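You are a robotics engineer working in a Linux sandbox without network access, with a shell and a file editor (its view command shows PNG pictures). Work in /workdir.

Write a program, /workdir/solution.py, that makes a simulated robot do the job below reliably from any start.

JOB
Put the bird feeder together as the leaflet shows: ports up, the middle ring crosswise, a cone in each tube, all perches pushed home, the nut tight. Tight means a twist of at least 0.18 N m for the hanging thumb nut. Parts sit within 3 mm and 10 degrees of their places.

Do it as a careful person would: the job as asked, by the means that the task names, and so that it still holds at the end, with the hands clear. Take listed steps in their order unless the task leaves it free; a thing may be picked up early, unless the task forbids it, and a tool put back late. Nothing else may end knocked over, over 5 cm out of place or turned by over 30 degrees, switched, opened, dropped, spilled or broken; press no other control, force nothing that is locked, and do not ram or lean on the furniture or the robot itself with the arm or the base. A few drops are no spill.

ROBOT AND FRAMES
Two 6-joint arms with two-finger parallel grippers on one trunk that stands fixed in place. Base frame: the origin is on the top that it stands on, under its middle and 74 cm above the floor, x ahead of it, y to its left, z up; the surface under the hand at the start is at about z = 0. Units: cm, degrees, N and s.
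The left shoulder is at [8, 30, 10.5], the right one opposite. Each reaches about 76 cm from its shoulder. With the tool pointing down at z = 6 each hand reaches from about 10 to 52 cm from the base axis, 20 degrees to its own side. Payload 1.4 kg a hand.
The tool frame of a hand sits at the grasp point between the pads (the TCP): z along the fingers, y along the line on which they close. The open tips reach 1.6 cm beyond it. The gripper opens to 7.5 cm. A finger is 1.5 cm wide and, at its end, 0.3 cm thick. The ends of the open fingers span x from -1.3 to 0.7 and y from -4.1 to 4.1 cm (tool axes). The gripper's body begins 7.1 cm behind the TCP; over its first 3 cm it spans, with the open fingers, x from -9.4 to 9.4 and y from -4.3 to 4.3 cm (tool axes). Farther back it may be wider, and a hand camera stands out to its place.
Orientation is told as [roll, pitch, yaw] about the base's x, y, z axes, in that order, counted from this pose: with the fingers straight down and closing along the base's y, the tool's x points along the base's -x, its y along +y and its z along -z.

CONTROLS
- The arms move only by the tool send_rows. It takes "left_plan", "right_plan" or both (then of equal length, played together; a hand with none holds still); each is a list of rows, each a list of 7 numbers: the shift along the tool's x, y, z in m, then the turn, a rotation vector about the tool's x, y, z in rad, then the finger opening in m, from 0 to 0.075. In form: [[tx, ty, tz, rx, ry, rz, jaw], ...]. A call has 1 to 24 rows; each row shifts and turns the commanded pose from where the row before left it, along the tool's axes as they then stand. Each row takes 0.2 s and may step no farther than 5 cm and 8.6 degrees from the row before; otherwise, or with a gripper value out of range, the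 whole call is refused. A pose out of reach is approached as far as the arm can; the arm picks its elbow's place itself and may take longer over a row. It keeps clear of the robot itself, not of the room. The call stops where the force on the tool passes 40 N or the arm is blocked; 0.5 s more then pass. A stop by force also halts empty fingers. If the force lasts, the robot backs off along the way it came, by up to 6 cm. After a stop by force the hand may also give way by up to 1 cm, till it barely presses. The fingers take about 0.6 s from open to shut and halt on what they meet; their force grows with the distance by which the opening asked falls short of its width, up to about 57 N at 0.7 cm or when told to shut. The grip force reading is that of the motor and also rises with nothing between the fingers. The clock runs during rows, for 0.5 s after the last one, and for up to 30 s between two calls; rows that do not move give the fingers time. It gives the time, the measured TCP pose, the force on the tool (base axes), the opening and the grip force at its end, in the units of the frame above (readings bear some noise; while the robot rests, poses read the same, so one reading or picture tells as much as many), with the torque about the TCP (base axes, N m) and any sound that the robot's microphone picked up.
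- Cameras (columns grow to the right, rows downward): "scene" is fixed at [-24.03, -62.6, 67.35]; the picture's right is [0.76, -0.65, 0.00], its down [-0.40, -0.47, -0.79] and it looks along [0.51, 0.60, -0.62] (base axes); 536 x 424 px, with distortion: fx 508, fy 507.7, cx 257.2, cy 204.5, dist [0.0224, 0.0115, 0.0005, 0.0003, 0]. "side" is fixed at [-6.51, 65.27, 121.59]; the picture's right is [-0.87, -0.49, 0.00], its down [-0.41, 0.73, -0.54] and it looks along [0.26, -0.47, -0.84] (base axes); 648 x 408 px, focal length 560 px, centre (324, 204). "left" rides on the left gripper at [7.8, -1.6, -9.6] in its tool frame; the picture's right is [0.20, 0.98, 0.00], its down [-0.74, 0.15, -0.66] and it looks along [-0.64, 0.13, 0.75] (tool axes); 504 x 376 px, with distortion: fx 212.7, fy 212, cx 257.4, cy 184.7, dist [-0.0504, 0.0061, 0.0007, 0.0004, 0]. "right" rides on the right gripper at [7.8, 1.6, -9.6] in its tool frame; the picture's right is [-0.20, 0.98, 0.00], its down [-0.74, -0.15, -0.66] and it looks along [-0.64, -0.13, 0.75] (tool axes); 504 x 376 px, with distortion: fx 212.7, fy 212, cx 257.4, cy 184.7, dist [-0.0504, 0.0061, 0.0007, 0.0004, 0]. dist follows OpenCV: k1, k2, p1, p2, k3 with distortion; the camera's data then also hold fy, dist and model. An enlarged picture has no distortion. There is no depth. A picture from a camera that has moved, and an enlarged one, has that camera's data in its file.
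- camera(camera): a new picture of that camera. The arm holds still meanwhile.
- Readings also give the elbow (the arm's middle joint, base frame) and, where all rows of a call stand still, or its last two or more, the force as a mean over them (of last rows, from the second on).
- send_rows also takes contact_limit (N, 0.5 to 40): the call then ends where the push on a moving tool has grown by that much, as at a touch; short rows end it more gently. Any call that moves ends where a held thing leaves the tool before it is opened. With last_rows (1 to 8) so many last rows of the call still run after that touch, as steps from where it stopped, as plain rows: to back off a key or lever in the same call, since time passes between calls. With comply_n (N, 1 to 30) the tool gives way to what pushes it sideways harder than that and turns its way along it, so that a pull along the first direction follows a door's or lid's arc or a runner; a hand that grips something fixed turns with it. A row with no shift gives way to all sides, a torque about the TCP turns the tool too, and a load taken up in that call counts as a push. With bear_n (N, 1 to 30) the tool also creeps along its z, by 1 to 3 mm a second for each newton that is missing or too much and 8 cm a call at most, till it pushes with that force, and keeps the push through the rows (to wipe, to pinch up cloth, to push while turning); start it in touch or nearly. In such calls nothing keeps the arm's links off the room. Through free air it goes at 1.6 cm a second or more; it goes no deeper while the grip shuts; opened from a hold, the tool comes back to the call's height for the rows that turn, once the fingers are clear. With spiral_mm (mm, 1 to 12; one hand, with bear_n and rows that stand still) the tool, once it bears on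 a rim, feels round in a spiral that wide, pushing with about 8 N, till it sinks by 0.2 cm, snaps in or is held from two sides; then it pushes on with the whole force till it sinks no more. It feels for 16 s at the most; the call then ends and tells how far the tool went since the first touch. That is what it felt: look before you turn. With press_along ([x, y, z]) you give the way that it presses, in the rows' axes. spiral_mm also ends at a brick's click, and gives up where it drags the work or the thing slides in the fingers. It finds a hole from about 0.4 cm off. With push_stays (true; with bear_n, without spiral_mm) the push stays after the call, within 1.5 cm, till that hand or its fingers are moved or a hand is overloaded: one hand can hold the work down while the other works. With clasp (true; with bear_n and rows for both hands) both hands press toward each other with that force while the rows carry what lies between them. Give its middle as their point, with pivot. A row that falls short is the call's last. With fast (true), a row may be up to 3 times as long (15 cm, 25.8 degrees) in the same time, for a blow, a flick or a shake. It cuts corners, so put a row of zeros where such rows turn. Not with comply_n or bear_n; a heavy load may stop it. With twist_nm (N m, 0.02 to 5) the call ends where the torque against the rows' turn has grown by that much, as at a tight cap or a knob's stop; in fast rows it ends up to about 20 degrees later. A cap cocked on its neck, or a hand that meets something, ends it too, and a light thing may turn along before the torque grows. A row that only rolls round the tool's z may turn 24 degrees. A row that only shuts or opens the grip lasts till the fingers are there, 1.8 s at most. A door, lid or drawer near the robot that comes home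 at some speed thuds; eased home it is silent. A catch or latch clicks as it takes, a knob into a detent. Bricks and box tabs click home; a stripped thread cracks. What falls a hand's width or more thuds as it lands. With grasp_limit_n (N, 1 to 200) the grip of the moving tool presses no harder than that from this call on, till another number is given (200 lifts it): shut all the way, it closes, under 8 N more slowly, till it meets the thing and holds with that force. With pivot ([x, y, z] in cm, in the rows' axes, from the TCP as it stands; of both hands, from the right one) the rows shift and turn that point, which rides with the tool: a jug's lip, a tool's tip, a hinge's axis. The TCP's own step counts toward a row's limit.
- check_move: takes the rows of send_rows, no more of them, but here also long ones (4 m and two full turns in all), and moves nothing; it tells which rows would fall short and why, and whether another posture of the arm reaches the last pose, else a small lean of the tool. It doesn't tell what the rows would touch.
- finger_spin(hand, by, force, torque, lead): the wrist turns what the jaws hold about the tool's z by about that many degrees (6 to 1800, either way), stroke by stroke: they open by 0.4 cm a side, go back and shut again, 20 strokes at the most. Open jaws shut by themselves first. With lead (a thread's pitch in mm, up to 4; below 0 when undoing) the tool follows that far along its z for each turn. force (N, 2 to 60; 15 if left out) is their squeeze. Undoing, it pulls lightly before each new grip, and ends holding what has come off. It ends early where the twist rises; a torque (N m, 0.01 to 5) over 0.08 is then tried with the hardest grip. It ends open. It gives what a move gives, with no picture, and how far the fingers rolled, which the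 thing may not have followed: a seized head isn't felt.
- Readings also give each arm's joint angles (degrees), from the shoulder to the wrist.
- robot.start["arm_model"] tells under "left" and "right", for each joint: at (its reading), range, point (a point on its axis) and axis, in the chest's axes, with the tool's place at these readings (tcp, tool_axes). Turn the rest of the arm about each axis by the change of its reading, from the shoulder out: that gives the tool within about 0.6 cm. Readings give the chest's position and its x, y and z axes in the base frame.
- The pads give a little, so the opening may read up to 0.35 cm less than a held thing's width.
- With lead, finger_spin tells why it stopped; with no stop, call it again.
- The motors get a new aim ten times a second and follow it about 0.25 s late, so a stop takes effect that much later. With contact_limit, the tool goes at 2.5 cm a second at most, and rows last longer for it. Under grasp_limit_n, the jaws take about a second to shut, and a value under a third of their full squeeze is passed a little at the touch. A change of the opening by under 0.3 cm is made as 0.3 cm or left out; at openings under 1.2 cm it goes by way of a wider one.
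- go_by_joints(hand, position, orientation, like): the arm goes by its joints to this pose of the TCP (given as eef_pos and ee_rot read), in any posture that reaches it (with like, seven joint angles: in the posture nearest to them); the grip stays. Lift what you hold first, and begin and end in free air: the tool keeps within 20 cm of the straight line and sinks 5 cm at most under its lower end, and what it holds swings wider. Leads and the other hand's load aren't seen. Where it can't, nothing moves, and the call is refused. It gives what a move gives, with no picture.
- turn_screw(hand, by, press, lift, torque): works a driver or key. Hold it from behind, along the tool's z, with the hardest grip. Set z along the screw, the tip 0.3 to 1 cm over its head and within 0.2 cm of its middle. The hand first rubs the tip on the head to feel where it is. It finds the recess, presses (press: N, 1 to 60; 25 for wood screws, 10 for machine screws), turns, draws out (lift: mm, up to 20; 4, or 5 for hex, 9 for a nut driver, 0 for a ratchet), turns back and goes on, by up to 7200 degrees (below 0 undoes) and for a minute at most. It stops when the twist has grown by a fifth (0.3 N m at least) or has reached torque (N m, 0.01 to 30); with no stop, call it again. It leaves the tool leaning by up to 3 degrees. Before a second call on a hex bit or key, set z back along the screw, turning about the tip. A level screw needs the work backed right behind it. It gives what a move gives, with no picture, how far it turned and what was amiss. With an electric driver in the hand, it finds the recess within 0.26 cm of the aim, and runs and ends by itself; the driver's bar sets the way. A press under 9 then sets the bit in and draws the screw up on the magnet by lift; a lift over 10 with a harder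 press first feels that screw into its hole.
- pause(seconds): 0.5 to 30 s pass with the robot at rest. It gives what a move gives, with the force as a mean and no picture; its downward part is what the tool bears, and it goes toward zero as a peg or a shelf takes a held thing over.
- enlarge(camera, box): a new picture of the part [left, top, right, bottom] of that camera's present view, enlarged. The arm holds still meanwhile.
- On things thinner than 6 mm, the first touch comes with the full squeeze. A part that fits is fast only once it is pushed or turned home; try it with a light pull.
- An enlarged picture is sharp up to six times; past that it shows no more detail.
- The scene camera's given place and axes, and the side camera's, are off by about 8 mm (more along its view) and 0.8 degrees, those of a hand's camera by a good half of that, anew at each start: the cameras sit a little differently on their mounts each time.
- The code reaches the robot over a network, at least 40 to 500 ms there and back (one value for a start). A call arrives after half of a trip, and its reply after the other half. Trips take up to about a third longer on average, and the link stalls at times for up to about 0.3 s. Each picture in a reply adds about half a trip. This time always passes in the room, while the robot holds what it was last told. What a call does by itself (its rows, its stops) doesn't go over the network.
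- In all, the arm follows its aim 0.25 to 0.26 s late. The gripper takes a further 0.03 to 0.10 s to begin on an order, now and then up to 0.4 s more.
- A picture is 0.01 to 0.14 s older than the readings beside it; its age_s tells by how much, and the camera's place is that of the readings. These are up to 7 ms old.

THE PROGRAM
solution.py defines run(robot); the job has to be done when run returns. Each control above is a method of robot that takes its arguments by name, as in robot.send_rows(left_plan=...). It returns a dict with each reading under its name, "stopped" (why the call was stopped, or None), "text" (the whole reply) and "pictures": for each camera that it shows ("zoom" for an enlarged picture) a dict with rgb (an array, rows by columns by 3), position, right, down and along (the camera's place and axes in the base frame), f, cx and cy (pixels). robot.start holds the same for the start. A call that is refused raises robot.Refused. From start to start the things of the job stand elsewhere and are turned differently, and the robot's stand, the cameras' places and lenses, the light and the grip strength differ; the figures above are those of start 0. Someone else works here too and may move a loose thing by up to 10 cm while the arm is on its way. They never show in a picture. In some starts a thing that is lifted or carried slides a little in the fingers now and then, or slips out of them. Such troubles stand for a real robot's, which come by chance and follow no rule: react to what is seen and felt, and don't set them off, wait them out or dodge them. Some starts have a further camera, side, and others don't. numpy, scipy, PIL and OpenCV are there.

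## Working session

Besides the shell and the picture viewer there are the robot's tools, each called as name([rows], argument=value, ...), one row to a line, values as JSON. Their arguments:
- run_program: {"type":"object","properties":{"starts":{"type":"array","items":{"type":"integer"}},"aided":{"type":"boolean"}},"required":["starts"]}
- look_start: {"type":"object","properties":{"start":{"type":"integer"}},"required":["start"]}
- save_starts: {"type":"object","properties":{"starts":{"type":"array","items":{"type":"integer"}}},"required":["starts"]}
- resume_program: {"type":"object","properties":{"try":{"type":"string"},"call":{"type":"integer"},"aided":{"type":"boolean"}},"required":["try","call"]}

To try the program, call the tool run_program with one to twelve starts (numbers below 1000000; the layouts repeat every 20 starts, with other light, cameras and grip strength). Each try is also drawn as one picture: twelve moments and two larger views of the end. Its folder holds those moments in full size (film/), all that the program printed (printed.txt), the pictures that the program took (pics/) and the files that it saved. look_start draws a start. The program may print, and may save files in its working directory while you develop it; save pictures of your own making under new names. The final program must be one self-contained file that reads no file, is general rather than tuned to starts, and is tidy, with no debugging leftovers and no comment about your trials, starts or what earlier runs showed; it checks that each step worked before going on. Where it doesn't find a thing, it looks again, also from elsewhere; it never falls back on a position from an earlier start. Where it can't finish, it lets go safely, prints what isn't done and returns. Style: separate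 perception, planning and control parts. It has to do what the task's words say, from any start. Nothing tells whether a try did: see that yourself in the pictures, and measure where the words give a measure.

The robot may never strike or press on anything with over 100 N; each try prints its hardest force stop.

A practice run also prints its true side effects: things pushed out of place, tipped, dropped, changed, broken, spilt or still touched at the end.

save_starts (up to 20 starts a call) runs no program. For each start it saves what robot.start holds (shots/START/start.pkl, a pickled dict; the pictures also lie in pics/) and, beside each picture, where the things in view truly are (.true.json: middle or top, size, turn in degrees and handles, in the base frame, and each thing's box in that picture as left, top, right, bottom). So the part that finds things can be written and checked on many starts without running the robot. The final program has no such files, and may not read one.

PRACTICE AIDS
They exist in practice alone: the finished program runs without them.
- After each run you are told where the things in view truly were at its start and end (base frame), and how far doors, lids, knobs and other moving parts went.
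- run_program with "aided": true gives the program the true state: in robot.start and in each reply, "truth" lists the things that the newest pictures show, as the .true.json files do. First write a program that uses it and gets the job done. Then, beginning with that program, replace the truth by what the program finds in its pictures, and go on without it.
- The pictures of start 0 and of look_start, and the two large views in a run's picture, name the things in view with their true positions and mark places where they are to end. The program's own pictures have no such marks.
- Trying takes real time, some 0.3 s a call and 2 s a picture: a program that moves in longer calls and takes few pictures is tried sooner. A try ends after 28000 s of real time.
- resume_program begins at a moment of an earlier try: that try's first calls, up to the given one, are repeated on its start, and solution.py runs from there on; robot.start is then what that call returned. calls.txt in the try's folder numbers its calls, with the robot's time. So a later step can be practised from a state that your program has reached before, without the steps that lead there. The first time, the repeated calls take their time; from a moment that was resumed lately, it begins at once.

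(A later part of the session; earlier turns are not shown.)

run_program(starts=[135,136,137,138,139,140,141,142,144,145,153,154], aided=true)

```text
start 135: the program ran to its end; ended at 2392 s after 1782 calls; force stops 0; side effects: none; picture: runs/038_start135/film.png
truly, at the start (base frame, cm): bird feeder base middle [26.0, -3.0, 12.4], turned -90.0 degrees; port ring middle [39.5, 34.7, 1.9], turned -90.0 degrees; yellow seed cone middle [39.5, 17.1, 1.7], turned -90.0 degrees; clear seed tube middle [39.5, 24.5, 2.3], turned -90.0 degrees; wooden perch middle [26.6, -27.3, 2.0], turned -90.0 degrees; wooden perch middle [26.6, -39.7, 2.0], turned -90.0 degrees; port ring middle [29.5, 34.7, 1.9], turned -90.0 degrees; yellow seed cone middle [29.5, 17.1, 1.7], turned -90.0 degrees; clear seed tube middle [29.5, 24.5, 2.3], turned -90.0 degrees; wooden perch middle [21.6, -27.3, 2.0], turned -90.0 degrees; wooden perch middle [21.6, -39.7, 2.0], turned -90.0 degrees; port ring middle [19.5, 34.7, 1.9], turned -90.0 degrees; yellow seed cone middle [19.5, 17.1, 1.7], turned -90.0 degrees; clear seed tube middle [19.5, 24.5, 2.3], turned -90.0 degrees; wooden perch middle [16.6, -27.3, 2.0], turned -90.0 degrees; wooden perch middle [16.6, -39.7, 2.0], turned -90.0 degrees
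truly, at the end (base frame, cm): bird feeder base middle [26.3, -2.6, 12.4], turned -99.0 degrees; port ring middle [26.3, -2.6, 9.1], turned 79.0 degrees; yellow seed cone middle [26.4, -2.6, 5.7], turned 160.0 degrees; clear seed tube middle [26.3, -2.6, 6.3], turned -126.0 degrees; wooden perch middle [25.1, -8.5, 8.5], turned -101.0 degrees; wooden perch middle [20.4, -1.4, 14.1], turned -11.0 degrees; port ring middle [26.4, -2.6, 3.5], turned -10.0 degrees; yellow seed cone middle [26.3, -2.6, 11.3], turned 148.0 degrees; clear seed tube middle [26.3, -2.6, 17.5], turned -104.0 degrees; wooden perch middle [32.3, -3.7, 2.9], turned -11.0 degrees; wooden perch middle [20.4, -1.5, 2.9], turned 169.0 degrees; port ring middle [26.3, -2.6, 14.7], turned 169.0 degrees; yellow seed cone middle [26.3, -2.6, 16.9], turned -175.0 degrees; clear seed tube middle [26.3, -2.6, 11.9], turned -156.0 degrees; wooden perch middle [32.3, -3.7, 14.1], turned 169.0 degrees; wooden perch middle [27.5, 3.4, 8.5], turned 78.0 degrees
== call 1766 step15 t=2368 real 5640
!! 1044 the cone isn't where it was
 6, 12.4], -99.0, 0)]
   stack [ 0.13 -0.37  0.13  0.04  0.21 -0.06] 0.53
== call 1766 step15 t=2368 real 5640
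END step 15
real 5663 cpu 608 calls 1782 pics 590

start 136: the program ran to its end; ended at 3425 s after 2198 calls; force stops 0; side effects: none; picture: runs/038_start136/film.png
truly, at the start (base frame, cm): bird feeder base middle [31.0, -3.0, 12.4], turned -90.0 degrees; port ring middle [44.5, 34.7, 1.9], turned -90.0 degrees; yellow seed cone middle [44.5, 17.1, 1.7], turned -90.0 degrees; clear seed tube middle [44.5, 24.5, 2.3], turned -90.0 degrees; wooden perch middle [31.6, -27.3, 2.0], turned -90.0 degrees; wooden perch middle [31.6, -39.7, 2.0], turned -90.0 degrees; port ring middle [34.5, 34.7, 1.9], turned -90.0 degrees; yellow seed cone middle [34.5, 17.1, 1.7], turned -90.0 degrees; clear seed tube middle [34.5, 24.5, 2.3], turned -90.0 degrees; wooden perch middle [26.6, -27.3, 2.0], turned -90.0 degrees; wooden perch middle [26.6, -39.7, 2.0], turned -90.0 degrees; port ring middle [24.5, 34.7, 1.9], turned -90.0 degrees; yellow seed cone middle [24.5, 17.1, 1.7], turned -90.0 degrees; clear seed tube middle [24.5, 24.5, 2.3], turned -90.0 degrees; wooden perch middle [21.6, -27.3, 2.0], turned -90.0 degrees; wooden perch middle [21.6, -39.7, 2.0], turned -90.0 degrees
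truly, at the end (base frame, cm): bird feeder base middle [31.2, -2.7, 12.4], turned -91.0 degrees; port ring middle [27.6, 24.2, 1.9], turned 66.0 degrees; yellow seed cone middle [44.5, 17.1, 1.7], turned -90.0 degrees; clear seed tube middle [38.8, 26.3, 2.3], turned -90.0 degrees; wooden perch middle [25.1, -2.5, 3.0], turned -3.0 degrees; wooden perch middle [-0.5, -11.4, 0.4], turned 90.0 degrees; port ring middle [31.2, -2.7, 3.5], turned 178.0 degrees; yellow seed cone middle [31.1, -2.7, 5.7], turned 168.0 degrees; clear seed tube middle [31.2, -2.8, 12.3], turned -93.0 degrees; wooden perch middle [30.1, 29.7, 1.4], turned -115.0 degrees; wooden perch middle [30.9, -8.8, 8.5], turned 87.0 degrees; port ring middle [31.2, -2.8, 9.1], turned -93.0 degrees; yellow seed cone middle [31.1, -2.8, 11.3], turned -165.0 degrees; clear seed tube middle [31.2, -2.8, 6.3], turned -174.0 degrees; wooden perch middle [37.2, -3.0, 3.0], turned 178.0 degrees; wooden perch middle [31.5, 3.3, 8.6], turned 87.0 degrees
== call 2179 trouble t=3394 real 5825
!! 1781 no part that is needed next can be grasped
!! 1979 no part that is needed next can be grasped
!! 2179 the fingers missed the perch
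!! GAVE UP the fingers missed the perch
 ]
   down 0.25 -1.8 [0.05 0.08 0.06]
   down 0.05 1.0 [ 0.06  0.09 -0.05]
   down -0.1 6.2 [-0.    0.01  0.08]
END step 8
real 5860 cpu 775 calls 2198 pics 798

start 137: the program ran to its end; ended at 2556 s after 2178 calls; force stops 0; side effects: none; picture: runs/038_start137/film.png
truly, at the start (base frame, cm): bird feeder base middle [31.0, -8.0, 12.4], turned -90.0 degrees; port ring middle [42.4, 30.8, 1.9], turned -89.0 degrees; yellow seed cone middle [42.8, 13.2, 1.7], turned -89.0 degrees; clear seed tube middle [42.7, 20.6, 2.3], turned -89.0 degrees; wooden perch middle [32.9, -36.8, 2.0], turned -89.0 degrees; wooden perch middle [33.2, -49.2, 2.0], turned -89.0 degrees; port ring middle [32.5, 30.6, 1.9], turned -89.0 degrees; yellow seed cone middle [32.8, 13.0, 1.7], turned -89.0 degrees; clear seed tube middle [32.7, 20.4, 2.3], turned -89.0 degrees; wooden perch middle [27.9, -37.0, 2.0], turned -89.0 degrees; wooden perch middle [28.2, -49.4, 2.0], turned -89.0 degrees; port ring middle [22.5, 30.4, 1.9], turned -89.0 degrees; yellow seed cone middle [22.8, 12.8, 1.7], turned -89.0 degrees; clear seed tube middle [22.7, 20.2, 2.3], turned -89.0 degrees; wooden perch middle [22.9, -37.1, 2.0], turned -89.0 degrees; wooden perch middle [23.2, -49.5, 2.0], turned -89.0 degrees
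truly, at the end (base frame, cm): bird feeder base middle [32.4, -7.6, 12.4], turned -89.0 degrees; port ring middle [32.5, -7.7, 9.1], turned 90.0 degrees; yellow seed cone middle [32.5, -7.6, 5.7], turned -178.0 degrees; clear seed tube middle [32.5, -7.6, 6.3], turned -82.0 degrees; wooden perch middle [26.4, -7.6, 14.5], turned 0.0 degrees; wooden perch middle [32.5, -13.7, 8.6], turned -90.0 degrees; port ring middle [32.5, -7.6, 3.5], turned 0.0 degrees; yellow seed cone middle [32.5, -7.6, 11.3], turned -174.0 degrees; clear seed tube middle [32.7, 20.4, 2.3], turned -89.0 degrees; wooden perch middle [26.4, -7.7, 2.9], turned 180.0 degrees; wooden perch middle [38.5, -7.6, 2.9], turned 1.0 degrees; port ring middle [32.5, -7.6, 15.1], turned 180.0 degrees; yellow seed cone middle [22.8, 12.8, 1.7], turned -89.0 degrees; clear seed tube middle [32.5, -7.6, 12.1], turned -158.0 degrees; wooden perch middle [32.4, -1.6, 8.5], turned -90.0 degrees; wooden perch middle [38.5, -7.6, 14.5], turned 0.0 degrees
== call 2160 trouble t=2538 real 5665
!! 1789 the ring isn't on its seat
!! 1983 the ring isn't on its seat
!! 2160 the ring isn't on its seat
!! GAVE UP the ring isn't on its seat
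 !! 2160 the ring isn't on its seat
== call 2160 trouble t=2538 real 5665
!! GAVE UP the ring isn't on its seat
END step 8
real 5687 cpu 864 calls 2178 pics 842

start 138: the program ran to its end; ended at 2124 s after 1634 calls; force stops 0; side effects: none; picture: runs/038_start138/film.png
truly, at the start (base frame, cm): bird feeder base middle [26.0, -3.0, 12.4], turned -90.0 degrees; port ring middle [39.5, 34.7, 1.9], turned -90.0 degrees; yellow seed cone middle [39.5, 17.1, 1.7], turned -90.0 degrees; clear seed tube middle [39.5, 24.5, 2.3], turned -90.0 degrees; wooden perch middle [26.6, -27.3, 2.0], turned -90.0 degrees; wooden perch middle [26.6, -39.7, 2.0], turned -90.0 degrees; port ring middle [29.5, 34.7, 1.9], turned -90.0 degrees; yellow seed cone middle [29.5, 17.1, 1.7], turned -90.0 degrees; clear seed tube middle [29.5, 24.5, 2.3], turned -90.0 degrees; wooden perch middle [21.6, -27.3, 2.0], turned -90.0 degrees; wooden perch middle [21.6, -39.7, 2.0], turned -90.0 degrees; port ring middle [19.5, 34.7, 1.9], turned -90.0 degrees; yellow seed cone middle [19.5, 17.1, 1.7], turned -90.0 degrees; clear seed tube middle [19.5, 24.5, 2.3], turned -90.0 degrees; wooden perch middle [16.6, -27.3, 2.0], turned -90.0 degrees; wooden perch middle [16.6, -39.7, 2.0], turned -90.0 degrees
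truly, at the end (base frame, cm): bird feeder base middle [26.4, -2.8, 12.4], turned -89.0 degrees; port ring middle [26.4, -2.8, 9.1], turned 90.0 degrees; yellow seed cone middle [26.4, -2.8, 5.7], turned 178.0 degrees; clear seed tube middle [26.4, -2.8, 6.3], turned -78.0 degrees; wooden perch middle [32.4, -2.8, 2.9], turned 0.0 degrees; wooden perch middle [32.4, -2.8, 14.1], turned 180.0 degrees; port ring middle [26.4, -2.8, 3.5], turned 0.0 degrees; yellow seed cone middle [26.4, -2.7, 11.3], turned 176.0 degrees; clear seed tube middle [26.4, -2.7, 11.9], turned -71.0 degrees; wooden perch middle [26.4, 3.3, 8.5], turned 90.0 degrees; wooden perch middle [20.3, -2.8, 2.9], turned 0.0 degrees; port ring middle [26.3, -2.7, 14.7], turned 0.0 degrees; yellow seed cone middle [26.4, -2.8, 16.9], turned -154.0 degrees; clear seed tube middle [26.3, -2.7, 17.5], turned -137.0 degrees; wooden perch middle [20.3, -2.7, 14.1], turned 180.0 degrees; wooden perch middle [26.3, -8.8, 8.5], turned -90.0 degrees
== call 1617 step15 t=2101 real 5367
 8, 12.4], -89.0, 0)]
   stack [ 0.01 -0.1  -0.06  0.02 -0.01  2.11] 0.52
== call 1617 step15 t=2101 real 5367
END step 15
real 5393 cpu 620 calls 1634 pics 549

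start 139: the program ran to its end; ended at 2354 s after 1688 calls; force stops 0; side effects: none; picture: runs/038_start139/film.png
truly, at the start (base frame, cm): bird feeder base middle [26.0, -3.0, 12.4], turned -90.0 degrees; port ring middle [39.1, 35.5, 1.9], turned -91.0 degrees; yellow seed cone middle [39.0, 17.9, 1.7], turned -91.0 degrees; clear seed tube middle [39.0, 25.3, 2.3], turned -91.0 degrees; wooden perch middle [26.6, -27.3, 2.0], turned -90.0 degrees; wooden perch middle [26.6, -39.7, 2.0], turned -90.0 degrees; port ring middle [29.1, 35.6, 1.9], turned -91.0 degrees; yellow seed cone middle [29.0, 18.0, 1.7], turned -91.0 degrees; clear seed tube middle [29.0, 25.4, 2.3], turned -91.0 degrees; wooden perch middle [21.6, -27.3, 2.0], turned -90.0 degrees; wooden perch middle [21.6, -39.7, 2.0], turned -90.0 degrees; port ring middle [19.1, 35.7, 1.9], turned -91.0 degrees; yellow seed cone middle [19.0, 18.1, 1.7], turned -91.0 degrees; clear seed tube middle [19.0, 25.5, 2.3], turned -91.0 degrees; wooden perch middle [16.6, -27.3, 2.0], turned -90.0 degrees; wooden perch middle [16.6, -39.7, 2.0], turned -90.0 degrees
truly, at the end (base frame, cm): bird feeder base middle [26.1, -2.8, 12.4], turned -92.0 degrees; port ring middle [26.1, -2.8, 9.1], turned -92.0 degrees; yellow seed cone middle [26.1, -2.8, 5.7], turned 160.0 degrees; clear seed tube middle [26.2, -2.8, 6.3], turned -120.0 degrees; wooden perch middle [32.2, -3.0, 14.1], turned 178.0 degrees; wooden perch middle [20.1, -2.6, 2.9], turned -2.0 degrees; port ring middle [26.2, -2.8, 3.5], turned -2.0 degrees; yellow seed cone middle [26.1, -2.8, 11.3], turned 173.0 degrees; clear seed tube middle [26.1, -2.8, 17.5], turned -92.0 degrees; wooden perch middle [32.2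, -3.1, 2.9], turned -2.0 degrees; wooden perch middle [26.4, 3.3, 8.5], turned -93.0 degrees; port ring middle [26.1, -2.8, 14.7], turned -2.0 degrees; yellow seed cone middle [26.1, -2.7, 16.9], turned -110.0 degrees; clear seed tube middle [26.1, -2.7, 11.9], turned -136.0 degrees; wooden perch middle [20.1, -2.5, 14.1], turned -2.0 degrees; wooden perch middle [25.9, -8.8, 8.5], turned -92.0 degrees
== call 1672 step15 t=2329 real 5889
 8, 12.4], -92.0, 0)]
   stack [-0.12 -0.03  0.02  0.05 -0.07  0.02] 0.48
== call 1672 step15 t=2329 real 5889
END step 15
real 5916 cpu 657 calls 1688 pics 540

start 140: the program ran to its end; ended at 2577 s after 1920 calls; force stops 0; side effects: none; picture: runs/038_start140/film.png
truly, at the start (base frame, cm): bird feeder base middle [31.0, -3.0, 12.4], turned -90.0 degrees; port ring middle [44.1, 35.0, 1.9], turned -90.0 degrees; yellow seed cone middle [44.1, 17.4, 1.7], turned -90.0 degrees; clear seed tube middle [44.1, 24.8, 2.3], turned -90.0 degrees; wooden perch middle [30.4, -27.3, 2.0], turned -90.0 degrees; wooden perch middle [30.4, -39.7, 2.0], turned -90.0 degrees; port ring middle [34.1, 35.0, 1.9], turned -90.0 degrees; yellow seed cone middle [34.1, 17.4, 1.7], turned -90.0 degrees; clear seed tube middle [34.1, 24.8, 2.3], turned -90.0 degrees; wooden perch middle [25.4, -27.3, 2.0], turned -90.0 degrees; wooden perch middle [25.4, -39.7, 2.0], turned -90.0 degrees; port ring middle [24.1, 35.0, 1.9], turned -90.0 degrees; yellow seed cone middle [24.1, 17.4, 1.7], turned -90.0 degrees; clear seed tube middle [24.1, 24.8, 2.3], turned -90.0 degrees; wooden perch middle [20.4, -27.3, 2.0], turned -90.0 degrees; wooden perch middle [20.4, -39.7, 2.0], turned -90.0 degrees
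truly, at the end (base frame, cm): bird feeder base middle [31.8, -1.8, 12.4], turned -106.0 degrees; port ring middle [31.8, -1.8, 9.1], turned 73.0 degrees; yellow seed cone middle [31.8, -1.8, 16.9], turned 180.0 degrees; clear seed tube middle [31.8, -1.8, 6.3], turned -87.0 degrees; wooden perch middle [26.0, -0.1, 2.9], turned -16.0 degrees; wooden perch middle [33.5, 4.0, 8.5], turned 73.0 degrees; port ring middle [31.8, -1.8, 3.5], turned -16.0 degrees; yellow seed cone middle [31.8, -1.8, 5.7], turned 150.0 degrees; clear seed tube middle [31.8, -1.8, 11.9], turned -169.0 degrees; wooden perch middle [30.0, -7.6, 8.5], turned 73.0 degrees; wooden perch middle [37.6, -3.5, 2.9], turned 164.0 degrees; port ring middle [31.8, -1.8, 14.7], turned -18.0 degrees; yellow seed cone middle [31.8, -1.9, 11.3], turned 178.0 degrees; clear seed tube middle [31.8, -1.8, 17.5], turned -106.0 degrees; wooden perch middle [26.0, 0.0, 14.1], turned 163.0 degrees; wooden perch middle [37.6, -3.6, 14.1], turned 162.0 degrees
== call 1900 step15 t=2553 real 6174
!! 756 the fingers missed the ring
!! 1294 the roof isn't where it was
 , 12.4], -106.0, 0)]
   stack [ 0.25  0.02  0.01  0.08 -0.26 -1.24] 0.55
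== call 1900 step15 t=2553 real 6174
END step 15
real 6199 cpu 724 calls 1920 pics 626

start 141: the program ran to its end; ended at 2274 s after 1697 calls; force stops 0; side effects: none; picture: runs/038_start141/film.png
truly, at the start (base frame, cm): bird feeder base middle [31.0, -8.0, 12.4], turned -90.0 degrees; port ring middle [43.2, 30.2, 1.9], turned -92.0 degrees; yellow seed cone middle [42.7, 12.6, 1.7], turned -92.0 degrees; clear seed tube middle [42.9, 20.0, 2.3], turned -92.0 degrees; wooden perch middle [32.8, -36.6, 2.0], turned -96.0 degrees; wooden perch middle [31.5, -48.9, 2.0], turned -96.0 degrees; port ring middle [33.2, 30.5, 1.9], turned -92.0 degrees; yellow seed cone middle [32.7, 12.9, 1.7], turned -92.0 degrees; clear seed tube middle [32.9, 20.3, 2.3], turned -92.0 degrees; wooden perch middle [27.8, -36.1, 2.0], turned -96.0 degrees; wooden perch middle [26.5, -48.4, 2.0], turned -96.0 degrees; port ring middle [23.2, 30.8, 1.9], turned -92.0 degrees; yellow seed cone middle [22.7, 13.2, 1.7], turned -92.0 degrees; clear seed tube middle [22.9, 20.6, 2.3], turned -92.0 degrees; wooden perch middle [22.8, -35.6, 2.0], turned -96.0 degrees; wooden perch middle [21.6, -47.9, 2.0], turned -96.0 degrees
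truly, at the end (base frame, cm): bird feeder base middle [31.6, -8.4, 12.4], turned -92.0 degrees; port ring middle [31.6, -8.5, 9.1], turned 87.0 degrees; yellow seed cone middle [31.6, -8.5, 16.9], turned -176.0 degrees; clear seed tube middle [31.6, -8.4, 6.3], turned -85.0 degrees; wooden perch middle [25.6, -8.2, 14.1], turned -2.0 degrees; wooden perch middle [31.3, -14.5, 8.5], turned -93.0 degrees; port ring middle [31.6, -8.4, 3.5], turned 177.0 degrees; yellow seed cone middle [31.6, -8.4, 5.7], turned 173.0 degrees; clear seed tube middle [31.6, -8.5, 11.9], turned -159.0 degrees; wooden perch middle [31.9, -2.4, 8.5], turned -93.0 degrees; wooden perch middle [37.7, -8.7, 14.1], turned -2.0 degrees; port ring middle [31.6, -8.5, 14.7], turned 178.0 degrees; yellow seed cone middle [31.6, -8.5, 11.3], turned -174.0 degrees; clear seed tube middle [31.6, -8.5, 17.5], turned -173.0 degrees; wooden perch middle [25.6, -8.1, 2.9], turned -3.0 degrees; wooden perch middle [37.7, -8.7, 2.9], turned -3.0 degrees
== call 1679 step15 t=2250 real 5832
 4, 12.4], -91.0, 0)]
   stack [ 0.06 -0.02  0.02  0.45 -0.06  0.17] 0.54
== call 1679 step15 t=2250 real 5832
END step 15
real 5854 cpu 861 calls 1697 pics 562

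start 142: the program ran to its end; ended at 2596 s after 1959 calls; force stops 0; side effects: none; picture: runs/038_start142/film.png
truly, at the start (base frame, cm): bird feeder base middle [26.0, -8.0, 12.4], turned -90.0 degrees; port ring middle [38.4, 31.2, 1.9], turned -88.0 degrees; yellow seed cone middle [38.9, 13.6, 1.7], turned -88.0 degrees; clear seed tube middle [38.7, 21.0, 2.3], turned -88.0 degrees; wooden perch middle [26.6, -32.3, 2.0], turned -90.0 degrees; wooden perch middle [26.6, -44.7, 2.0], turned -90.0 degrees; port ring middle [28.4, 31.0, 1.9], turned -88.0 degrees; yellow seed cone middle [28.9, 13.4, 1.7], turned -88.0 degrees; clear seed tube middle [28.7, 20.8, 2.3], turned -88.0 degrees; wooden perch middle [21.6, -32.3, 2.0], turned -90.0 degrees; wooden perch middle [21.6, -44.7, 2.0], turned -90.0 degrees; port ring middle [18.4, 30.7, 1.9], turned -88.0 degrees; yellow seed cone middle [18.9, 13.1, 1.7], turned -88.0 degrees; clear seed tube middle [18.7, 20.5, 2.3], turned -88.0 degrees; wooden perch middle [16.6, -32.3, 2.0], turned -90.0 degrees; wooden perch middle [16.6, -44.7, 2.0], turned -90.0 degrees
truly, at the end (base frame, cm): bird feeder base middle [26.2, -8.0, 12.4], turned -90.0 degrees; port ring middle [26.2, -8.1, 9.1], turned 90.0 degrees; yellow seed cone middle [26.2, -8.0, 5.7], turned 164.0 degrees; clear seed tube middle [26.3, -8.1, 6.3], turned -122.0 degrees; wooden perch middle [26.2, -14.1, 8.5], turned -89.0 degrees; wooden perch middle [32.3, -8.1, 2.9], turned 0.0 degrees; port ring middle [26.2, -8.1, 3.5], turned 0.0 degrees; yellow seed cone middle [26.2, -8.0, 11.3], turned -163.0 degrees; clear seed tube middle [26.2, -8.2, 12.3], turned -70.0 degrees; wooden perch middle [44.9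, -5.9, 0.9], turned 83.0 degrees; wooden perch middle [26.1, -2.0, 8.5], turned 91.0 degrees; port ring middle [44.1, -12.0, 1.5], turned 83.0 degrees; yellow seed cone middle [18.9, 13.1, 1.7], turned -88.0 degrees; clear seed tube middle [18.7, 20.5, 2.3], turned -88.0 degrees; wooden perch middle [43.4, -18.0, 1.0], turned -97.0 degrees; wooden perch middle [20.2, -8.0, 2.9], turned 179.0 degrees
== call 1937 trouble t=2568 real 5133
!! 1541 no part that is needed next can be grasped
!! 1745 the perch isn't where it was
!! 1937 the perch isn't where it was
!! GAVE UP the perch isn't where it was
 .03]
   down 0.25 -0.4 [0.15 0.1  0.11]
   down 0.05 1.5 [ 0.08 -0.01  0.03]
   down -0.1 1.7 [0.07 0.03 0.13]
END step 8
real 5163 cpu 749 calls 1959 pics 703

start 144: the program ran to its end; ended at 4127 s after 2773 calls; force stops 0; side effects: none; picture: runs/038_start144/film.png
truly, at the start (base frame, cm): bird feeder base middle [26.0, -3.0, 12.4], turned -90.0 degrees; port ring middle [38.5, 36.2, 1.9], turned -91.0 degrees; yellow seed cone middle [38.3, 18.6, 1.7], turned -91.0 degrees; clear seed tube middle [38.4, 26.0, 2.3], turned -91.0 degrees; wooden perch middle [26.6, -27.3, 2.0], turned -90.0 degrees; wooden perch middle [26.6, -39.7, 2.0], turned -90.0 degrees; port ring middle [28.5, 36.4, 1.9], turned -91.0 degrees; yellow seed cone middle [28.3, 18.8, 1.7], turned -91.0 degrees; clear seed tube middle [28.4, 26.2, 2.3], turned -91.0 degrees; wooden perch middle [21.6, -27.3, 2.0], turned -90.0 degrees; wooden perch middle [21.6, -39.7, 2.0], turned -90.0 degrees; port ring middle [18.5, 36.5, 1.9], turned -91.0 degrees; yellow seed cone middle [18.3, 18.9, 1.7], turned -91.0 degrees; clear seed tube middle [18.4, 26.3, 2.3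], turned -91.0 degrees; wooden perch middle [16.6, -27.3, 2.0], turned -90.0 degrees; wooden perch middle [16.6, -39.7, 2.0], turned -90.0 degrees
truly, at the end (base frame, cm): bird feeder base middle [27.0, -3.2, 12.4], turned -97.0 degrees; port ring middle [26.9, -3.2, 9.1], turned 84.0 degrees; yellow seed cone middle [26.9, -3.3, 5.7], turned 158.0 degrees; clear seed tube middle [26.9, -3.3, 6.3], turned -75.0 degrees; wooden perch middle [21.0, -2.5, 14.5], turned 173.0 degrees; wooden perch middle [26.3, -9.2, 8.5], turned 84.0 degrees; port ring middle [26.9, -3.3, 3.5], turned 173.0 degrees; yellow seed cone middle [26.9, -3.3, 11.3], turned 160.0 degrees; clear seed tube middle [28.4, 26.2, 2.3], turned -91.0 degrees; wooden perch middle [27.5, 2.8, 8.5], turned 84.0 degrees; wooden perch middle [32.9, -4.0, 2.9], turned 173.0 degrees; port ring middle [27.0, -3.2, 15.1], turned 173.0 degrees; yellow seed cone middle [18.3, 18.9, 1.7], turned -91.0 degrees; clear seed tube middle [26.9, -3.2, 12.1], turned -130.0 degrees; wooden perch middle [33.0, -3.9, 14.5], turned 173.0 degrees; wooden perch middle [20.9, -2.6, 2.9], turned 173.0 degrees
== call 2756 trouble t=4098 real 7859
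!! 2361 the ring isn't on its seat
!! 2546 the ring isn't on its seat
!! 2756 the ring isn't on its seat
!! GAVE UP the ring isn't on its seat
  2756 the ring isn't on its seat
== call 2756 trouble t=4098 real 7859
!! GAVE UP the ring isn't on its seat
END step 8
real 7894 cpu 1082 calls 2773 pics 1136

start 145: the program ran to its end; ended at 2577 s after 1731 calls; force stops 0; side effects: none; picture: runs/038_start145/film.png
truly, at the start (base frame, cm): bird feeder base middle [26.0, -3.0, 12.4], turned -90.0 degrees; port ring middle [39.5, 34.7, 1.9], turned -90.0 degrees; yellow seed cone middle [39.5, 17.1, 1.7], turned -90.0 degrees; clear seed tube middle [39.5, 24.5, 2.3], turned -90.0 degrees; wooden perch middle [26.6, -27.3, 2.0], turned -90.0 degrees; wooden perch middle [26.6, -39.7, 2.0], turned -90.0 degrees; port ring middle [29.5, 34.7, 1.9], turned -90.0 degrees; yellow seed cone middle [29.5, 17.1, 1.7], turned -90.0 degrees; clear seed tube middle [29.5, 24.5, 2.3], turned -90.0 degrees; wooden perch middle [21.6, -27.3, 2.0], turned -90.0 degrees; wooden perch middle [21.6, -39.7, 2.0], turned -90.0 degrees; port ring middle [19.5, 34.7, 1.9], turned -90.0 degrees; yellow seed cone middle [19.5, 17.1, 1.7], turned -90.0 degrees; clear seed tube middle [19.5, 24.5, 2.3], turned -90.0 degrees; wooden perch middle [16.6, -27.3, 2.0], turned -90.0 degrees; wooden perch middle [16.6, -39.7, 2.0], turned -90.0 degrees
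truly, at the end (base frame, cm): bird feeder base middle [26.1, -3.1, 12.4], turned -92.0 degrees; port ring middle [26.1, -3.1, 9.1], turned 87.0 degrees; yellow seed cone middle [26.2, -3.2, 5.7], turned 167.0 degrees; clear seed tube middle [26.1, -3.2, 6.3], turned -88.0 degrees; wooden perch middle [20.1, -2.8, 2.9], turned -4.0 degrees; wooden perch middle [32.2, -3.4, 14.1], turned 177.0 degrees; port ring middle [26.2, -3.2, 3.5], turned -4.0 degrees; yellow seed cone middle [26.1, -3.1, 11.3], turned 158.0 degrees; clear seed tube middle [26.1, -3.2, 11.9], turned -69.0 degrees; wooden perch middle [32.2, -3.6, 2.9], turned -4.0 degrees; wooden perch middle [25.8, -9.2, 8.5], turned 87.0 degrees; port ring middle [26.1, -3.2, 14.7], turned -2.0 degrees; yellow seed cone middle [26.1, -3.1, 16.9], turned -162.0 degrees; clear seed tube middle [26.1, -3.2, 17.5], turned -132.0 degrees; wooden perch middle [20.1, -2.9, 14.1], turned -3.0 degrees; wooden perch middle [26.5, 2.9, 8.5], turned 87.0 degrees
== call 1711 step15 t=2546 real 6095
 1, 12.4], -92.0, 0)]
   stack [-0.09 -0.03  0.04  0.21 -0.21  1.27] 0.53
== call 1711 step15 t=2546 real 6095
END step 15
real 6130 cpu 742 calls 1731 pics 568

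start 153: the program ran to its end; ended at 2327 s after 1775 calls; force stops 0; side effects: none; picture: runs/038_start153/film.png
truly, at the start (base frame, cm): bird feeder base middle [31.0, 22.0, 12.4], turned -90.0 degrees; port ring middle [42.7, 59.7, 1.9], turned -91.0 degrees; yellow seed cone middle [42.6, 42.1, 1.7], turned -91.0 degrees; clear seed tube middle [42.6, 49.5, 2.3], turned -91.0 degrees; wooden perch middle [31.0, -4.8, 2.0], turned -93.0 degrees; wooden perch middle [30.4, -17.2, 2.0], turned -93.0 degrees; port ring middle [32.7, 59.8, 1.9], turned -91.0 degrees; yellow seed cone middle [32.6, 42.2, 1.7], turned -91.0 degrees; clear seed tube middle [32.6, 49.6, 2.3], turned -91.0 degrees; wooden perch middle [26.0, -4.6, 2.0], turned -93.0 degrees; wooden perch middle [25.4, -16.9, 2.0], turned -93.0 degrees; port ring middle [22.7, 59.9, 1.9], turned -91.0 degrees; yellow seed cone middle [22.6, 42.3, 1.7], turned -91.0 degrees; clear seed tube middle [22.6, 49.7, 2.3], turned -91.0 degrees; wooden perch middle [21.0, -4.3, 2.0], turned -93.0 degrees; wooden perch middle [20.4, -16.7, 2.0], turned -93.0 degrees
truly, at the end (base frame, cm): bird feeder base middle [30.1, 22.4, 12.4], turned -98.0 degrees; port ring middle [30.1, 22.3, 14.7], turned 172.0 degrees; yellow seed cone middle [30.2, 22.4, 5.7], turned -163.0 degrees; clear seed tube middle [30.1, 22.4, 11.9], turned 171.0 degrees; wooden perch middle [24.1, 23.2, 14.1], turned -8.0 degrees; wooden perch middle [29.3, 16.4, 8.5], turned 82.0 degrees; port ring middle [30.1, 22.4, 9.1], turned 82.0 degrees; yellow seed cone middle [30.1, 22.4, 16.9], turned -159.0 degrees; clear seed tube middle [30.1, 22.4, 17.5], turned 149.0 degrees; wooden perch middle [36.2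, 21.5, 3.0], turned 172.0 degrees; wooden perch middle [31.0, 28.4, 8.5], turned -98.0 degrees; port ring middle [30.2, 22.3, 3.5], turned 172.0 degrees; yellow seed cone middle [30.1, 22.4, 11.3], turned 165.0 degrees; clear seed tube middle [30.2, 22.3, 6.3], turned -145.0 degrees; wooden perch middle [36.1, 21.5, 14.1], turned 172.0 degrees; wooden perch middle [24.2, 23.2, 2.9], turned -8.0 degrees
== call 1756 step15 t=2304 real 5817
!! 524 no free way for the left arm
!! 1458 the nut isn't to be seen on the rod
 4, 12.4], -98.0, 0)]
   stack [ 0.25  0.21  0.05  0.12  0.45 -0.09] 0.47
== call 1756 step15 t=2304 real 5817
END step 15
real 5840 cpu 733 calls 1775 pics 604

start 154: the program ran to its end; ended at 2629 s after 1756 calls; force stops 0; side effects: none; picture: runs/038_start154/film.png
truly, at the start (base frame, cm): bird feeder base middle [26.0, -3.0, 12.4], turned -90.0 degrees; port ring middle [39.5, 34.7, 1.9], turned -90.0 degrees; yellow seed cone middle [39.5, 17.1, 1.7], turned -90.0 degrees; clear seed tube middle [39.5, 24.5, 2.3], turned -90.0 degrees; wooden perch middle [26.9, -30.6, 2.0], turned -90.0 degrees; wooden perch middle [26.9, -43.0, 2.0], turned -90.0 degrees; port ring middle [29.5, 34.7, 1.9], turned -90.0 degrees; yellow seed cone middle [29.5, 17.1, 1.7], turned -90.0 degrees; clear seed tube middle [29.5, 24.5, 2.3], turned -90.0 degrees; wooden perch middle [21.9, -30.6, 2.0], turned -90.0 degrees; wooden perch middle [21.9, -43.0, 2.0], turned -90.0 degrees; port ring middle [19.5, 34.7, 1.9], turned -90.0 degrees; yellow seed cone middle [19.5, 17.1, 1.7], turned -90.0 degrees; clear seed tube middle [19.5, 24.5, 2.3], turned -90.0 degrees; wooden perch middle [16.9, -30.6, 2.0], turned -90.0 degrees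; wooden perch middle [16.9, -43.0, 2.0], turned -90.0 degrees
truly, at the end (base frame, cm): bird feeder base middle [27.5, -3.2, 12.4], turned -87.0 degrees; port ring middle [27.5, -3.2, 9.1], turned -89.0 degrees; yellow seed cone middle [27.5, -3.2, 11.3], turned 166.0 degrees; clear seed tube middle [27.5, -3.2, 6.3], turned -83.0 degrees; wooden perch middle [33.5, -3.3, 14.1], turned 179.0 degrees; wooden perch middle [27.3, 2.9, 8.6], turned 91.0 degrees; port ring middle [27.5, -3.2, 3.5], turned -179.0 degrees; yellow seed cone middle [27.5, -3.3, 5.7], turned 165.0 degrees; clear seed tube middle [27.4, -3.2, 11.9], turned -76.0 degrees; wooden perch middle [27.6, -9.2, 8.5], turned 91.0 degrees; wooden perch middle [21.4, -3.4, 3.0], turned -179.0 degrees; port ring middle [27.4, -3.2, 14.7], turned -1.0 degrees; yellow seed cone middle [27.4, -3.2, 16.9], turned -50.0 degrees; clear seed tube middle [27.4, -3.2, 17.5], turned -137.0 degrees; wooden perch middle [21.4, -3.1, 14.1], turned 180.0 degrees; wooden perch middle [33.5, -3.1, 3.0], turned 1.0 degrees
== call 1739 step15 t=2605 real 6409
!! 366 the ring sticks on the rod
!! 1273 the base isn't where it was
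 2, 12.4], -87.0, 0)]
   stack [ 0.34 -0.55  0.01  0.3  -0.21  0.35] 0.56
== call 1739 step15 t=2605 real 6409
END step 15
real 6433 cpu 814 calls 1756 pics 545
```

```bash
cd /workdir
for s in 137 144; do echo "#### $s"; grep "^!!\|^== .*step\|left the tool" runs/038_start$s/dev.txt | cut -c1-70 | tr '\n' '|'; echo; sed -n '/step8 /,$p' runs/038_start$s/dev.txt | grep "seated\|TRUE\|jam" | head -7 | cut -c1-150; done; grep -n "press\b\|press=\|rise" src/17_parts.py | head -20; echo; for f in runs/03[68]*/dev.txt; do grep TRUE $f | grep -o "^   TRUE \[(' base'[^)]*), (' ring', [^)]*)" | sed 's/.*, \([0-9.]*\)\], .*/\1/' | head -5 | tr '\n' ' '; echo -n "| "; done
```

```text
#### 137
== call 149 step1 t=139 real 402|== call 173 step2 t=193 real 452|== call 376 step3 t=475 real 1131|== call 433 step4 t=535 real 1242|== call 490 step5 t=603 real 1375|== call 704 step6 t=893 real 2024|== call 762 step7 t=956 real 2130|== call 916 step8 t=1106 real 2483|!! 1211 the ring isn't on its seat|!! 1409 the ring isn't on its seat|!! 1601 the ring isn't on its seat|!! 1789 the ring isn't on its seat|!! 1983 the ring isn't on its seat|!! 2160 the ring isn't on its seat|!! GAVE UP the ring isn't on its seat|
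   seated [-0.11 -0.06  0.44] [3.98 1.73] 0 [0.69 0.58]
   seated [-0.09 -0.06  0.44] [3.8 1.7] 0 [0.69 0.58]
   TRUE [(' base', [31.6, -8.0, 12.4], -89.0, 0), (' ring', [31.6, -7.9, 15.1], -179.0, 4), (' tube', [31.8, -7.9, 12.1], -160.0, 5)]
   seated [-0.09 -0.06  0.47] [3.65 0.6 ] -1 [0.66 0.59]
   seated [ 0.07 -0.03  0.49] [1.3  0.24] -1 [0.38 0.57]
   TRUE [(' base', [31.6, -8.0, 12.4], -89.0, 0), (' ring', [31.6, -7.9, 15.2], -180.0, 4), (' tube', [31.8, -8.0, 12.1], -160.0, 6)]
   seated [-0.08 -0.06  0.45] [3.46 0.21] -2 [0.68 0.55]
#### 144
== call 145 step1 t=197 real 438|== call 169 step2 t=258 real 517|== call 374 step3 t=592 real 1242|!! 413 the cone sits too deep in the hand|== call 512 step4 t=785 real 1562|== call 568 step5 t=862 real 1692|== call 777 step6 t=1226 real 2466|== call 829 step7 t=1293 real 2585|!! 933 the tube and the rod aren't to be seen together|!! 1028 the tube and the rod aren't to be seen together|!! 1124 the tube and the rod aren't to be seen together|!! 1216 the tube and the rod aren't to be seen together|!! 1310 the tube and the rod aren't to be seen together|== call 1399 step8 t=2121 real 4375|!! 1767 the ring isn't on its seat|!! 1960 the ring isn't on its seat|!! 2173 the ring isn't on its seat|!! 2361 the ring isn't on its seat|!! 2546 the ring isn't on its seat|!! 2756 the ring isn't on its seat|!! GAVE UP the ring isn't on its seat|
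   seated [-0.    0.01  0.45] [-0.96 -0.47] 0 [0.69 0.61]
   seated [-0.03  0.03  0.44] [-0.82 -0.32] 0 [0.7  0.61]
   TRUE [(' base', [26.5, -2.3, 12.4], -95.0, 0), (' ring', [26.6, -2.3, 15.1], 174.0, 1), (' tube', [26.5, -2.3, 12.1], -132.0, 7)]
   seated [-0.02  0.03  0.41] [-0.32  0.13] 1 [0.65 0.63]
   seated [-0.04  0.04  0.42] [-0.14  0.12] 1 [0.69 0.63]
   TRUE [(' base', [26.6, -2.4, 12.4], -95.0, 0), (' ring', [26.6, -2.4, 15.1], 173.0, 0), (' tube', [26.6, -2.4, 12.1], -133.0, 7)]
   seated [-0.01  0.03  0.43] [-0.05 -0.05] 2 [0.65 0.64]
32:    press: float = 1.5                  # N with which it is set on its seat
33:    rise: float = 0.2                   # how high over its seat it may stand when it is let go
103:            bore=RECESS, press=12, period=180)
113:            ((0, 0, 0), (360, 1, 1)), 0.29, width=5.0, grip=2.5, squeeze=15, tilts=(60,), rise=0.47,
118:            bore=RECESS, press=14, rise=0.47)
121:              ((0, 0, 0), (360, 0.4, 0.33)), 0.45, width=2.15, grip=0.15, squeeze=12, tilts=(38, 45), rise=0.6)
125:           rise=0.4, rests=(np.eye(4), on_side(1.6, 1.31)))
198:        self.rise = 0.0                 # how high the top tube stands over its seat, with all that is on it
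212:    def pile(self, kind, seat, rise):
215:        self.rise = self.rise if kind is NUT else np.clip(rise, 0, 0.33)
219:            stack = stack.joined(part.kind, shift(raised * self.rise * Z) @ part.pose, period=180)

3.5 9.1 15.0 | 3.5 9.1 14.7 | 3.5 9.1 14.7 | 3.5 9.1 14.7 | 3.5 9.1 14.7 | 3.5 9.1 14.7 | 3.5 9.1 14.7 | 3.5 9.1 14.7 | 3.5 9.1 14.7 | 3.5 9.1 14.7 | 3.5 9.1 14.7 | 3.5 9.1 15.7 15.6 15.5 | 3.5 9.1 14.7 | 3.5 9.1 | 3.5 9.1 15.1 15.2 15.2 | 3.5 9.1 14.7 | 3.5 9.1 14.7 | 3.5 9.4 9.4 9.1 14.7 | 3.5 9.1 14.7 | 3.5 9.1 | 3.5 9.1 15.1 15.1 15.1 | 3.5 9.1 14.7 | 3.5 9.1 14.7 | 3.5 9.1 14.7 | 
```

```bash
cd /workdir; f(){ sed -n "/step$2 /,/step$3 /p" runs/038_start$1/dev.txt | grep "rel \|TRUE\|jam\|held\|!!\|palm\|handiest\|relate" | sed 's/, (. cone.*//; s/relate \[[^]]*\] [0-9.]* \(\[[^]]*\]\).*/\1/' | tr -s ' ' | cut -c1-110 | tr '\n' '|' | sed 's/TRUE/\nTRUE/g'; echo; }; echo 137; f 137 7 8;  sed -n "/step7 /,/step8 /p" runs/038_start137/dev.txt | grep seated | tail -2; echo 144; f 144 7 8;  sed -n "/step7 /,/step8 /p" runs/038_start144/dev.txt | grep seated | tail -2; echo 140; f 140 4 5; sed -n '96,114p' src/17_parts.py
```

```text
137
 handiest left 0.79 -66| held tube [-0.12 0.02 -0.11 3.6 -0.33 1.4 ] 0.67/0.99 4.8| held tube [ 0.03 0.02 -0.02 0.54 0.55 0.72] 0.68/0.99 4.8| palm 1.77| [0.56 0.71]| rel [-0.17 0.01 25.73] [ 0.24 -0.7 ]| [0.58 0.73]| rel [-0.03 -0. 25.13] [ 0.02 -0.24]| [0.63 0.7 ]| rel [-0.11 0.07 23.87] [ 0.33 -0.32]| [0.6 0.61]| rel [-0.07 -0.02 11.23] [0.06 0.68]| 
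TRUE [(' base', [31.1, -8.1, 12.4], -90.0, 0), (' tube', [31.1, -8.1, 12.2], -162.0, 14)| held tube [-0.02 0.02 -0.01 0.54 -0.71 1.62] 0.39/0.98 4.99| [0.52 0.57]| rel [ 0.19 -0.19 10.25] [-9.53 8.81]| [0.39 0.61]| rel [-0.1 -0.23 10.58] [-1.28 -0.23]| 
TRUE [(' base', [31.3, -8.1, 12.4], -90.0, 0), (' tube', [31.4, -8.1, 12.1], -156.0, 11)| held tube [ 0.2 0. -0.17 -3.12 -1.54 -0.37] 0.37/0.99 4.99| [0.49 0.58]| rel [ 0.09 0.1 10.19] [-9.5 -8.35]| [0.46 0.55]| rel [-0.05 -0.04 10.41] [ 2.27 -2.5 ]| 
TRUE [(' base', [31.4, -8.0, 12.4], -90.0, 0), (' tube', [31.6, -8.0, 12.2], -160.0, 4)|
   seated [0.31 0.27 0.22] [-8.34 -8.63] -1 [0.57 0.63]
   seated [0.02 0.04 0.26] [4.11 0.1 ] 1 [0.69 0.62]
144
 handiest right 0.44 54| held tube [ 0.08 0. -0.36 0.3 8.35 -0. ] 0.56/0.99 4.9| held tube [ -0.48 0.03 0.49 1.68 -12.62 1.75] 0.48/0.99 4.9| palm 0.94| [0.31 0.64]| rel [-0.14 -0.04 25.82] [-0.43 0.15]| [0.33 0.66]| rel [-0.01 0.03 25.04] [0.33 0.7 ]| [0.34 0.67]| rel [ 0.02 0.01 24.09] [0.13 0.7 ]| [0.55 0.54]| rel [-0.57 -1.14 11.11] [ 0.24 -0.17]| 
TRUE [(' base', [26.2, -2.9, 12.4], -90.0, 0), (' tube', [26.2, -3.0, 12.2], -129.0, 11)| held tube [-0.01 -0.03 0.02 -1.91 -0.69 -1.09] 0.35/0.98 4.93| [0.47 0.59]| rel [ 0.01 0.11 10.27] [-5.25 -8.98]| [0.37 0.16]|!! 933 the tube and the rod aren't to be seen together| 
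TRUE [(' base', [26.4, -2.7, 12.4], -93.0, 0), (' tube', [26.4, -2.7, 12.2], -133.0, 9)| held tube [-0.05 0.09 0.06 -2.29 3.63 -2.57] 0.48/0.99 4.87| [0.41 0.61]| rel [ 0.11 0.25 10.26] [-1.59 -9.67]| [0.35 0.16]|!! 1028 the tube and the rod aren't to be seen together| 
TRUE [(' base', [26.3, -2.5, 12.4], -95.0, 0), (' tube', [26.3, -2.5, 12.2], -131.0, 9)| held tube [ 0.06 0.05 -0.07 -0.25 3.08 1.3 ] 0.50/0.98 4.9| [0.46 0.58]| rel [ 0.09 0.31 10.2 ] [ -2.56 -11.63]| [0.41 0.3 ]|!! 1124 the tube and the rod aren't to be seen together| 
TRUE [(' base', [26.4, -2.4, 12.4], -95.0, 0), (' tube', [26.4, -2.4, 12.2], -135.0, 9)| held tube [-0.1 0.16 0.02 -0.67 1.54 -0.5 ] 0.57/0.99 5.0| [0.54 0.59]| rel [ 0.18 0.27 10.31] [-3.73 -7.44]| [0.48 0.27]|!! 1216 the tube and the rod aren't to be seen together| 
TRUE [(' base', [26.4, -2.4, 12.4], -95.0, 0), (' tube', [26.4, -2.4, 12.2], -134.0, 9)| held tube [-0.48 0.06 0.53 -0.76 0.56 -1.12] 0.53/0.98 4.93| [0.5 0.54]| rel [ 0.07 0.23 10.44] [-2.87 -8.38]| [0.34 0.24]|!! 1310 the tube and the rod aren't to be seen together| 
TRUE [(' base', [26.5, -2.3, 12.4], -95.0, 0), (' tube', [26.5, -2.3, 12.2], -134.0, 7)| held tube [-0.18 0.11 0.13 1.56 0.64 0.84] 0.58/0.99 4.9| [0.61 0.6 ]| rel [ 0.15 0.25 10.31] [-2.75 -6.05]| [0.56 0.32]| rel [ 0.25 0.3 10.45] [ 1.31 -4.28]| 
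TRUE [(' base', [26.5, -2.3, 12.4], -95.0, 0), (' tube', [26.5, -2.3, 12.2], -134.0, 7)|
   seated [0.16 0.29 0.31] [-2.53 -6.4 ] 1 [0.56 0.65]
   seated [-0.15  0.07  0.4 ] [ 2.69 -4.15] 0 [0.48 0.69]
140
 handiest left 0.83 -48| held tube [ 0.31 -0.06 -0.71 0.61 0.65 -0.24] 0.66/0.99 4.9| held tube [-0.01 0.02 0. 1.11 -0.2 0.88] 0.65/0.99 4.9| palm 1.01| [0.64 0.66]| rel [-0.11 0.31 25.82] [-0.39 0.08]| [0.65 0.64]| rel [ 0.17 -0.03 25.13] [-0.68 0.31]| [0.65 0.69]| rel [-0.07 -0.1 23.64] [-0.07 -0.2 ]| [0.61 0.61]| rel [-0.04 -0.08 5.44] [ 0.34 -0.24]| 
TRUE [(' base', [31.2, -3.0, 12.4], -90.0, 0), (' tube', [31.3, -3.1, 6.7], -71.0, 3)|
             ((20, 0.1, 0.48), (70, 0.6, 1)), 0.45, width=0.8, squeeze=200,
             rests=(on_side(PERCH_LENGTH, 1.6), on_side(PERCH_LENGTH, 0.4)))
PERCH_END = Shape(lathe([(0.4, PERCH_LENGTH - 0.4), (0.4, PERCH_LENGTH - 0.11), (0.29, PERCH_LENGTH),
                         (0, PERCH_LENGTH)], 16), spacing=0.04)
PERCH_FLANKS = PERCH.shape.only(np.abs(PERCH.shape.marks[:, 2] - PERCH_LENGTH + 0.8) < 0.65)
PERCH_STUB = PERCH.shape.only(PERCH.shape.marks[:, 2] > SOCKET_DEPTH + 0.2)
RING = Kind("ring", ring_shape(), ((80, 0.2, 0.05), GREEN[1]), 0.33, width=5.7, grip=1.95,
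            bore=RECESS, press=12, period=180)
HALF_RING = RING.joined(PERCH, socket_pose(180, SOCKET_DEPTH), period=360)
FULL_RING = HALF_RING.joined(PERCH, socket_pose(0, SOCKET_DEPTH), period=180)
RINGS = (RING, HALF_RING, FULL_RING)    # with no perch, with one, with both
RING_FLIP = shift(RING.height * Z) @ turn(X, 180)
CONE = Kind("cone", Shape(lathe([(0.61, 0), (1.5, 0), (1.5, 0.22), (0.94, 1.1), (0.94, 2.6),
                                 (0.61, 2.6), (0.61, 0)])),
            ((42, 0.44, 0.45), (68, 1, 1)), 0.45, width=1.9, grip=1.85, squeeze=20,
            rests=(np.eye(4), on_side(2.6, 1.22, 103)))
TUBE = Kind("tube", Shape(lathe([(2.22, 0), (2.49, 0), (2.49, 3.8), (2.22, 3.8), (2.22, 0)])),
            ((0, 0, 0), (360, 1, 1)), 0.29, width=5.0, grip=2.5, squeeze=15, tilts=(60,), rise=0.47,
            rests=(np.eye(4), on_side(3.8, 2.5)))
```

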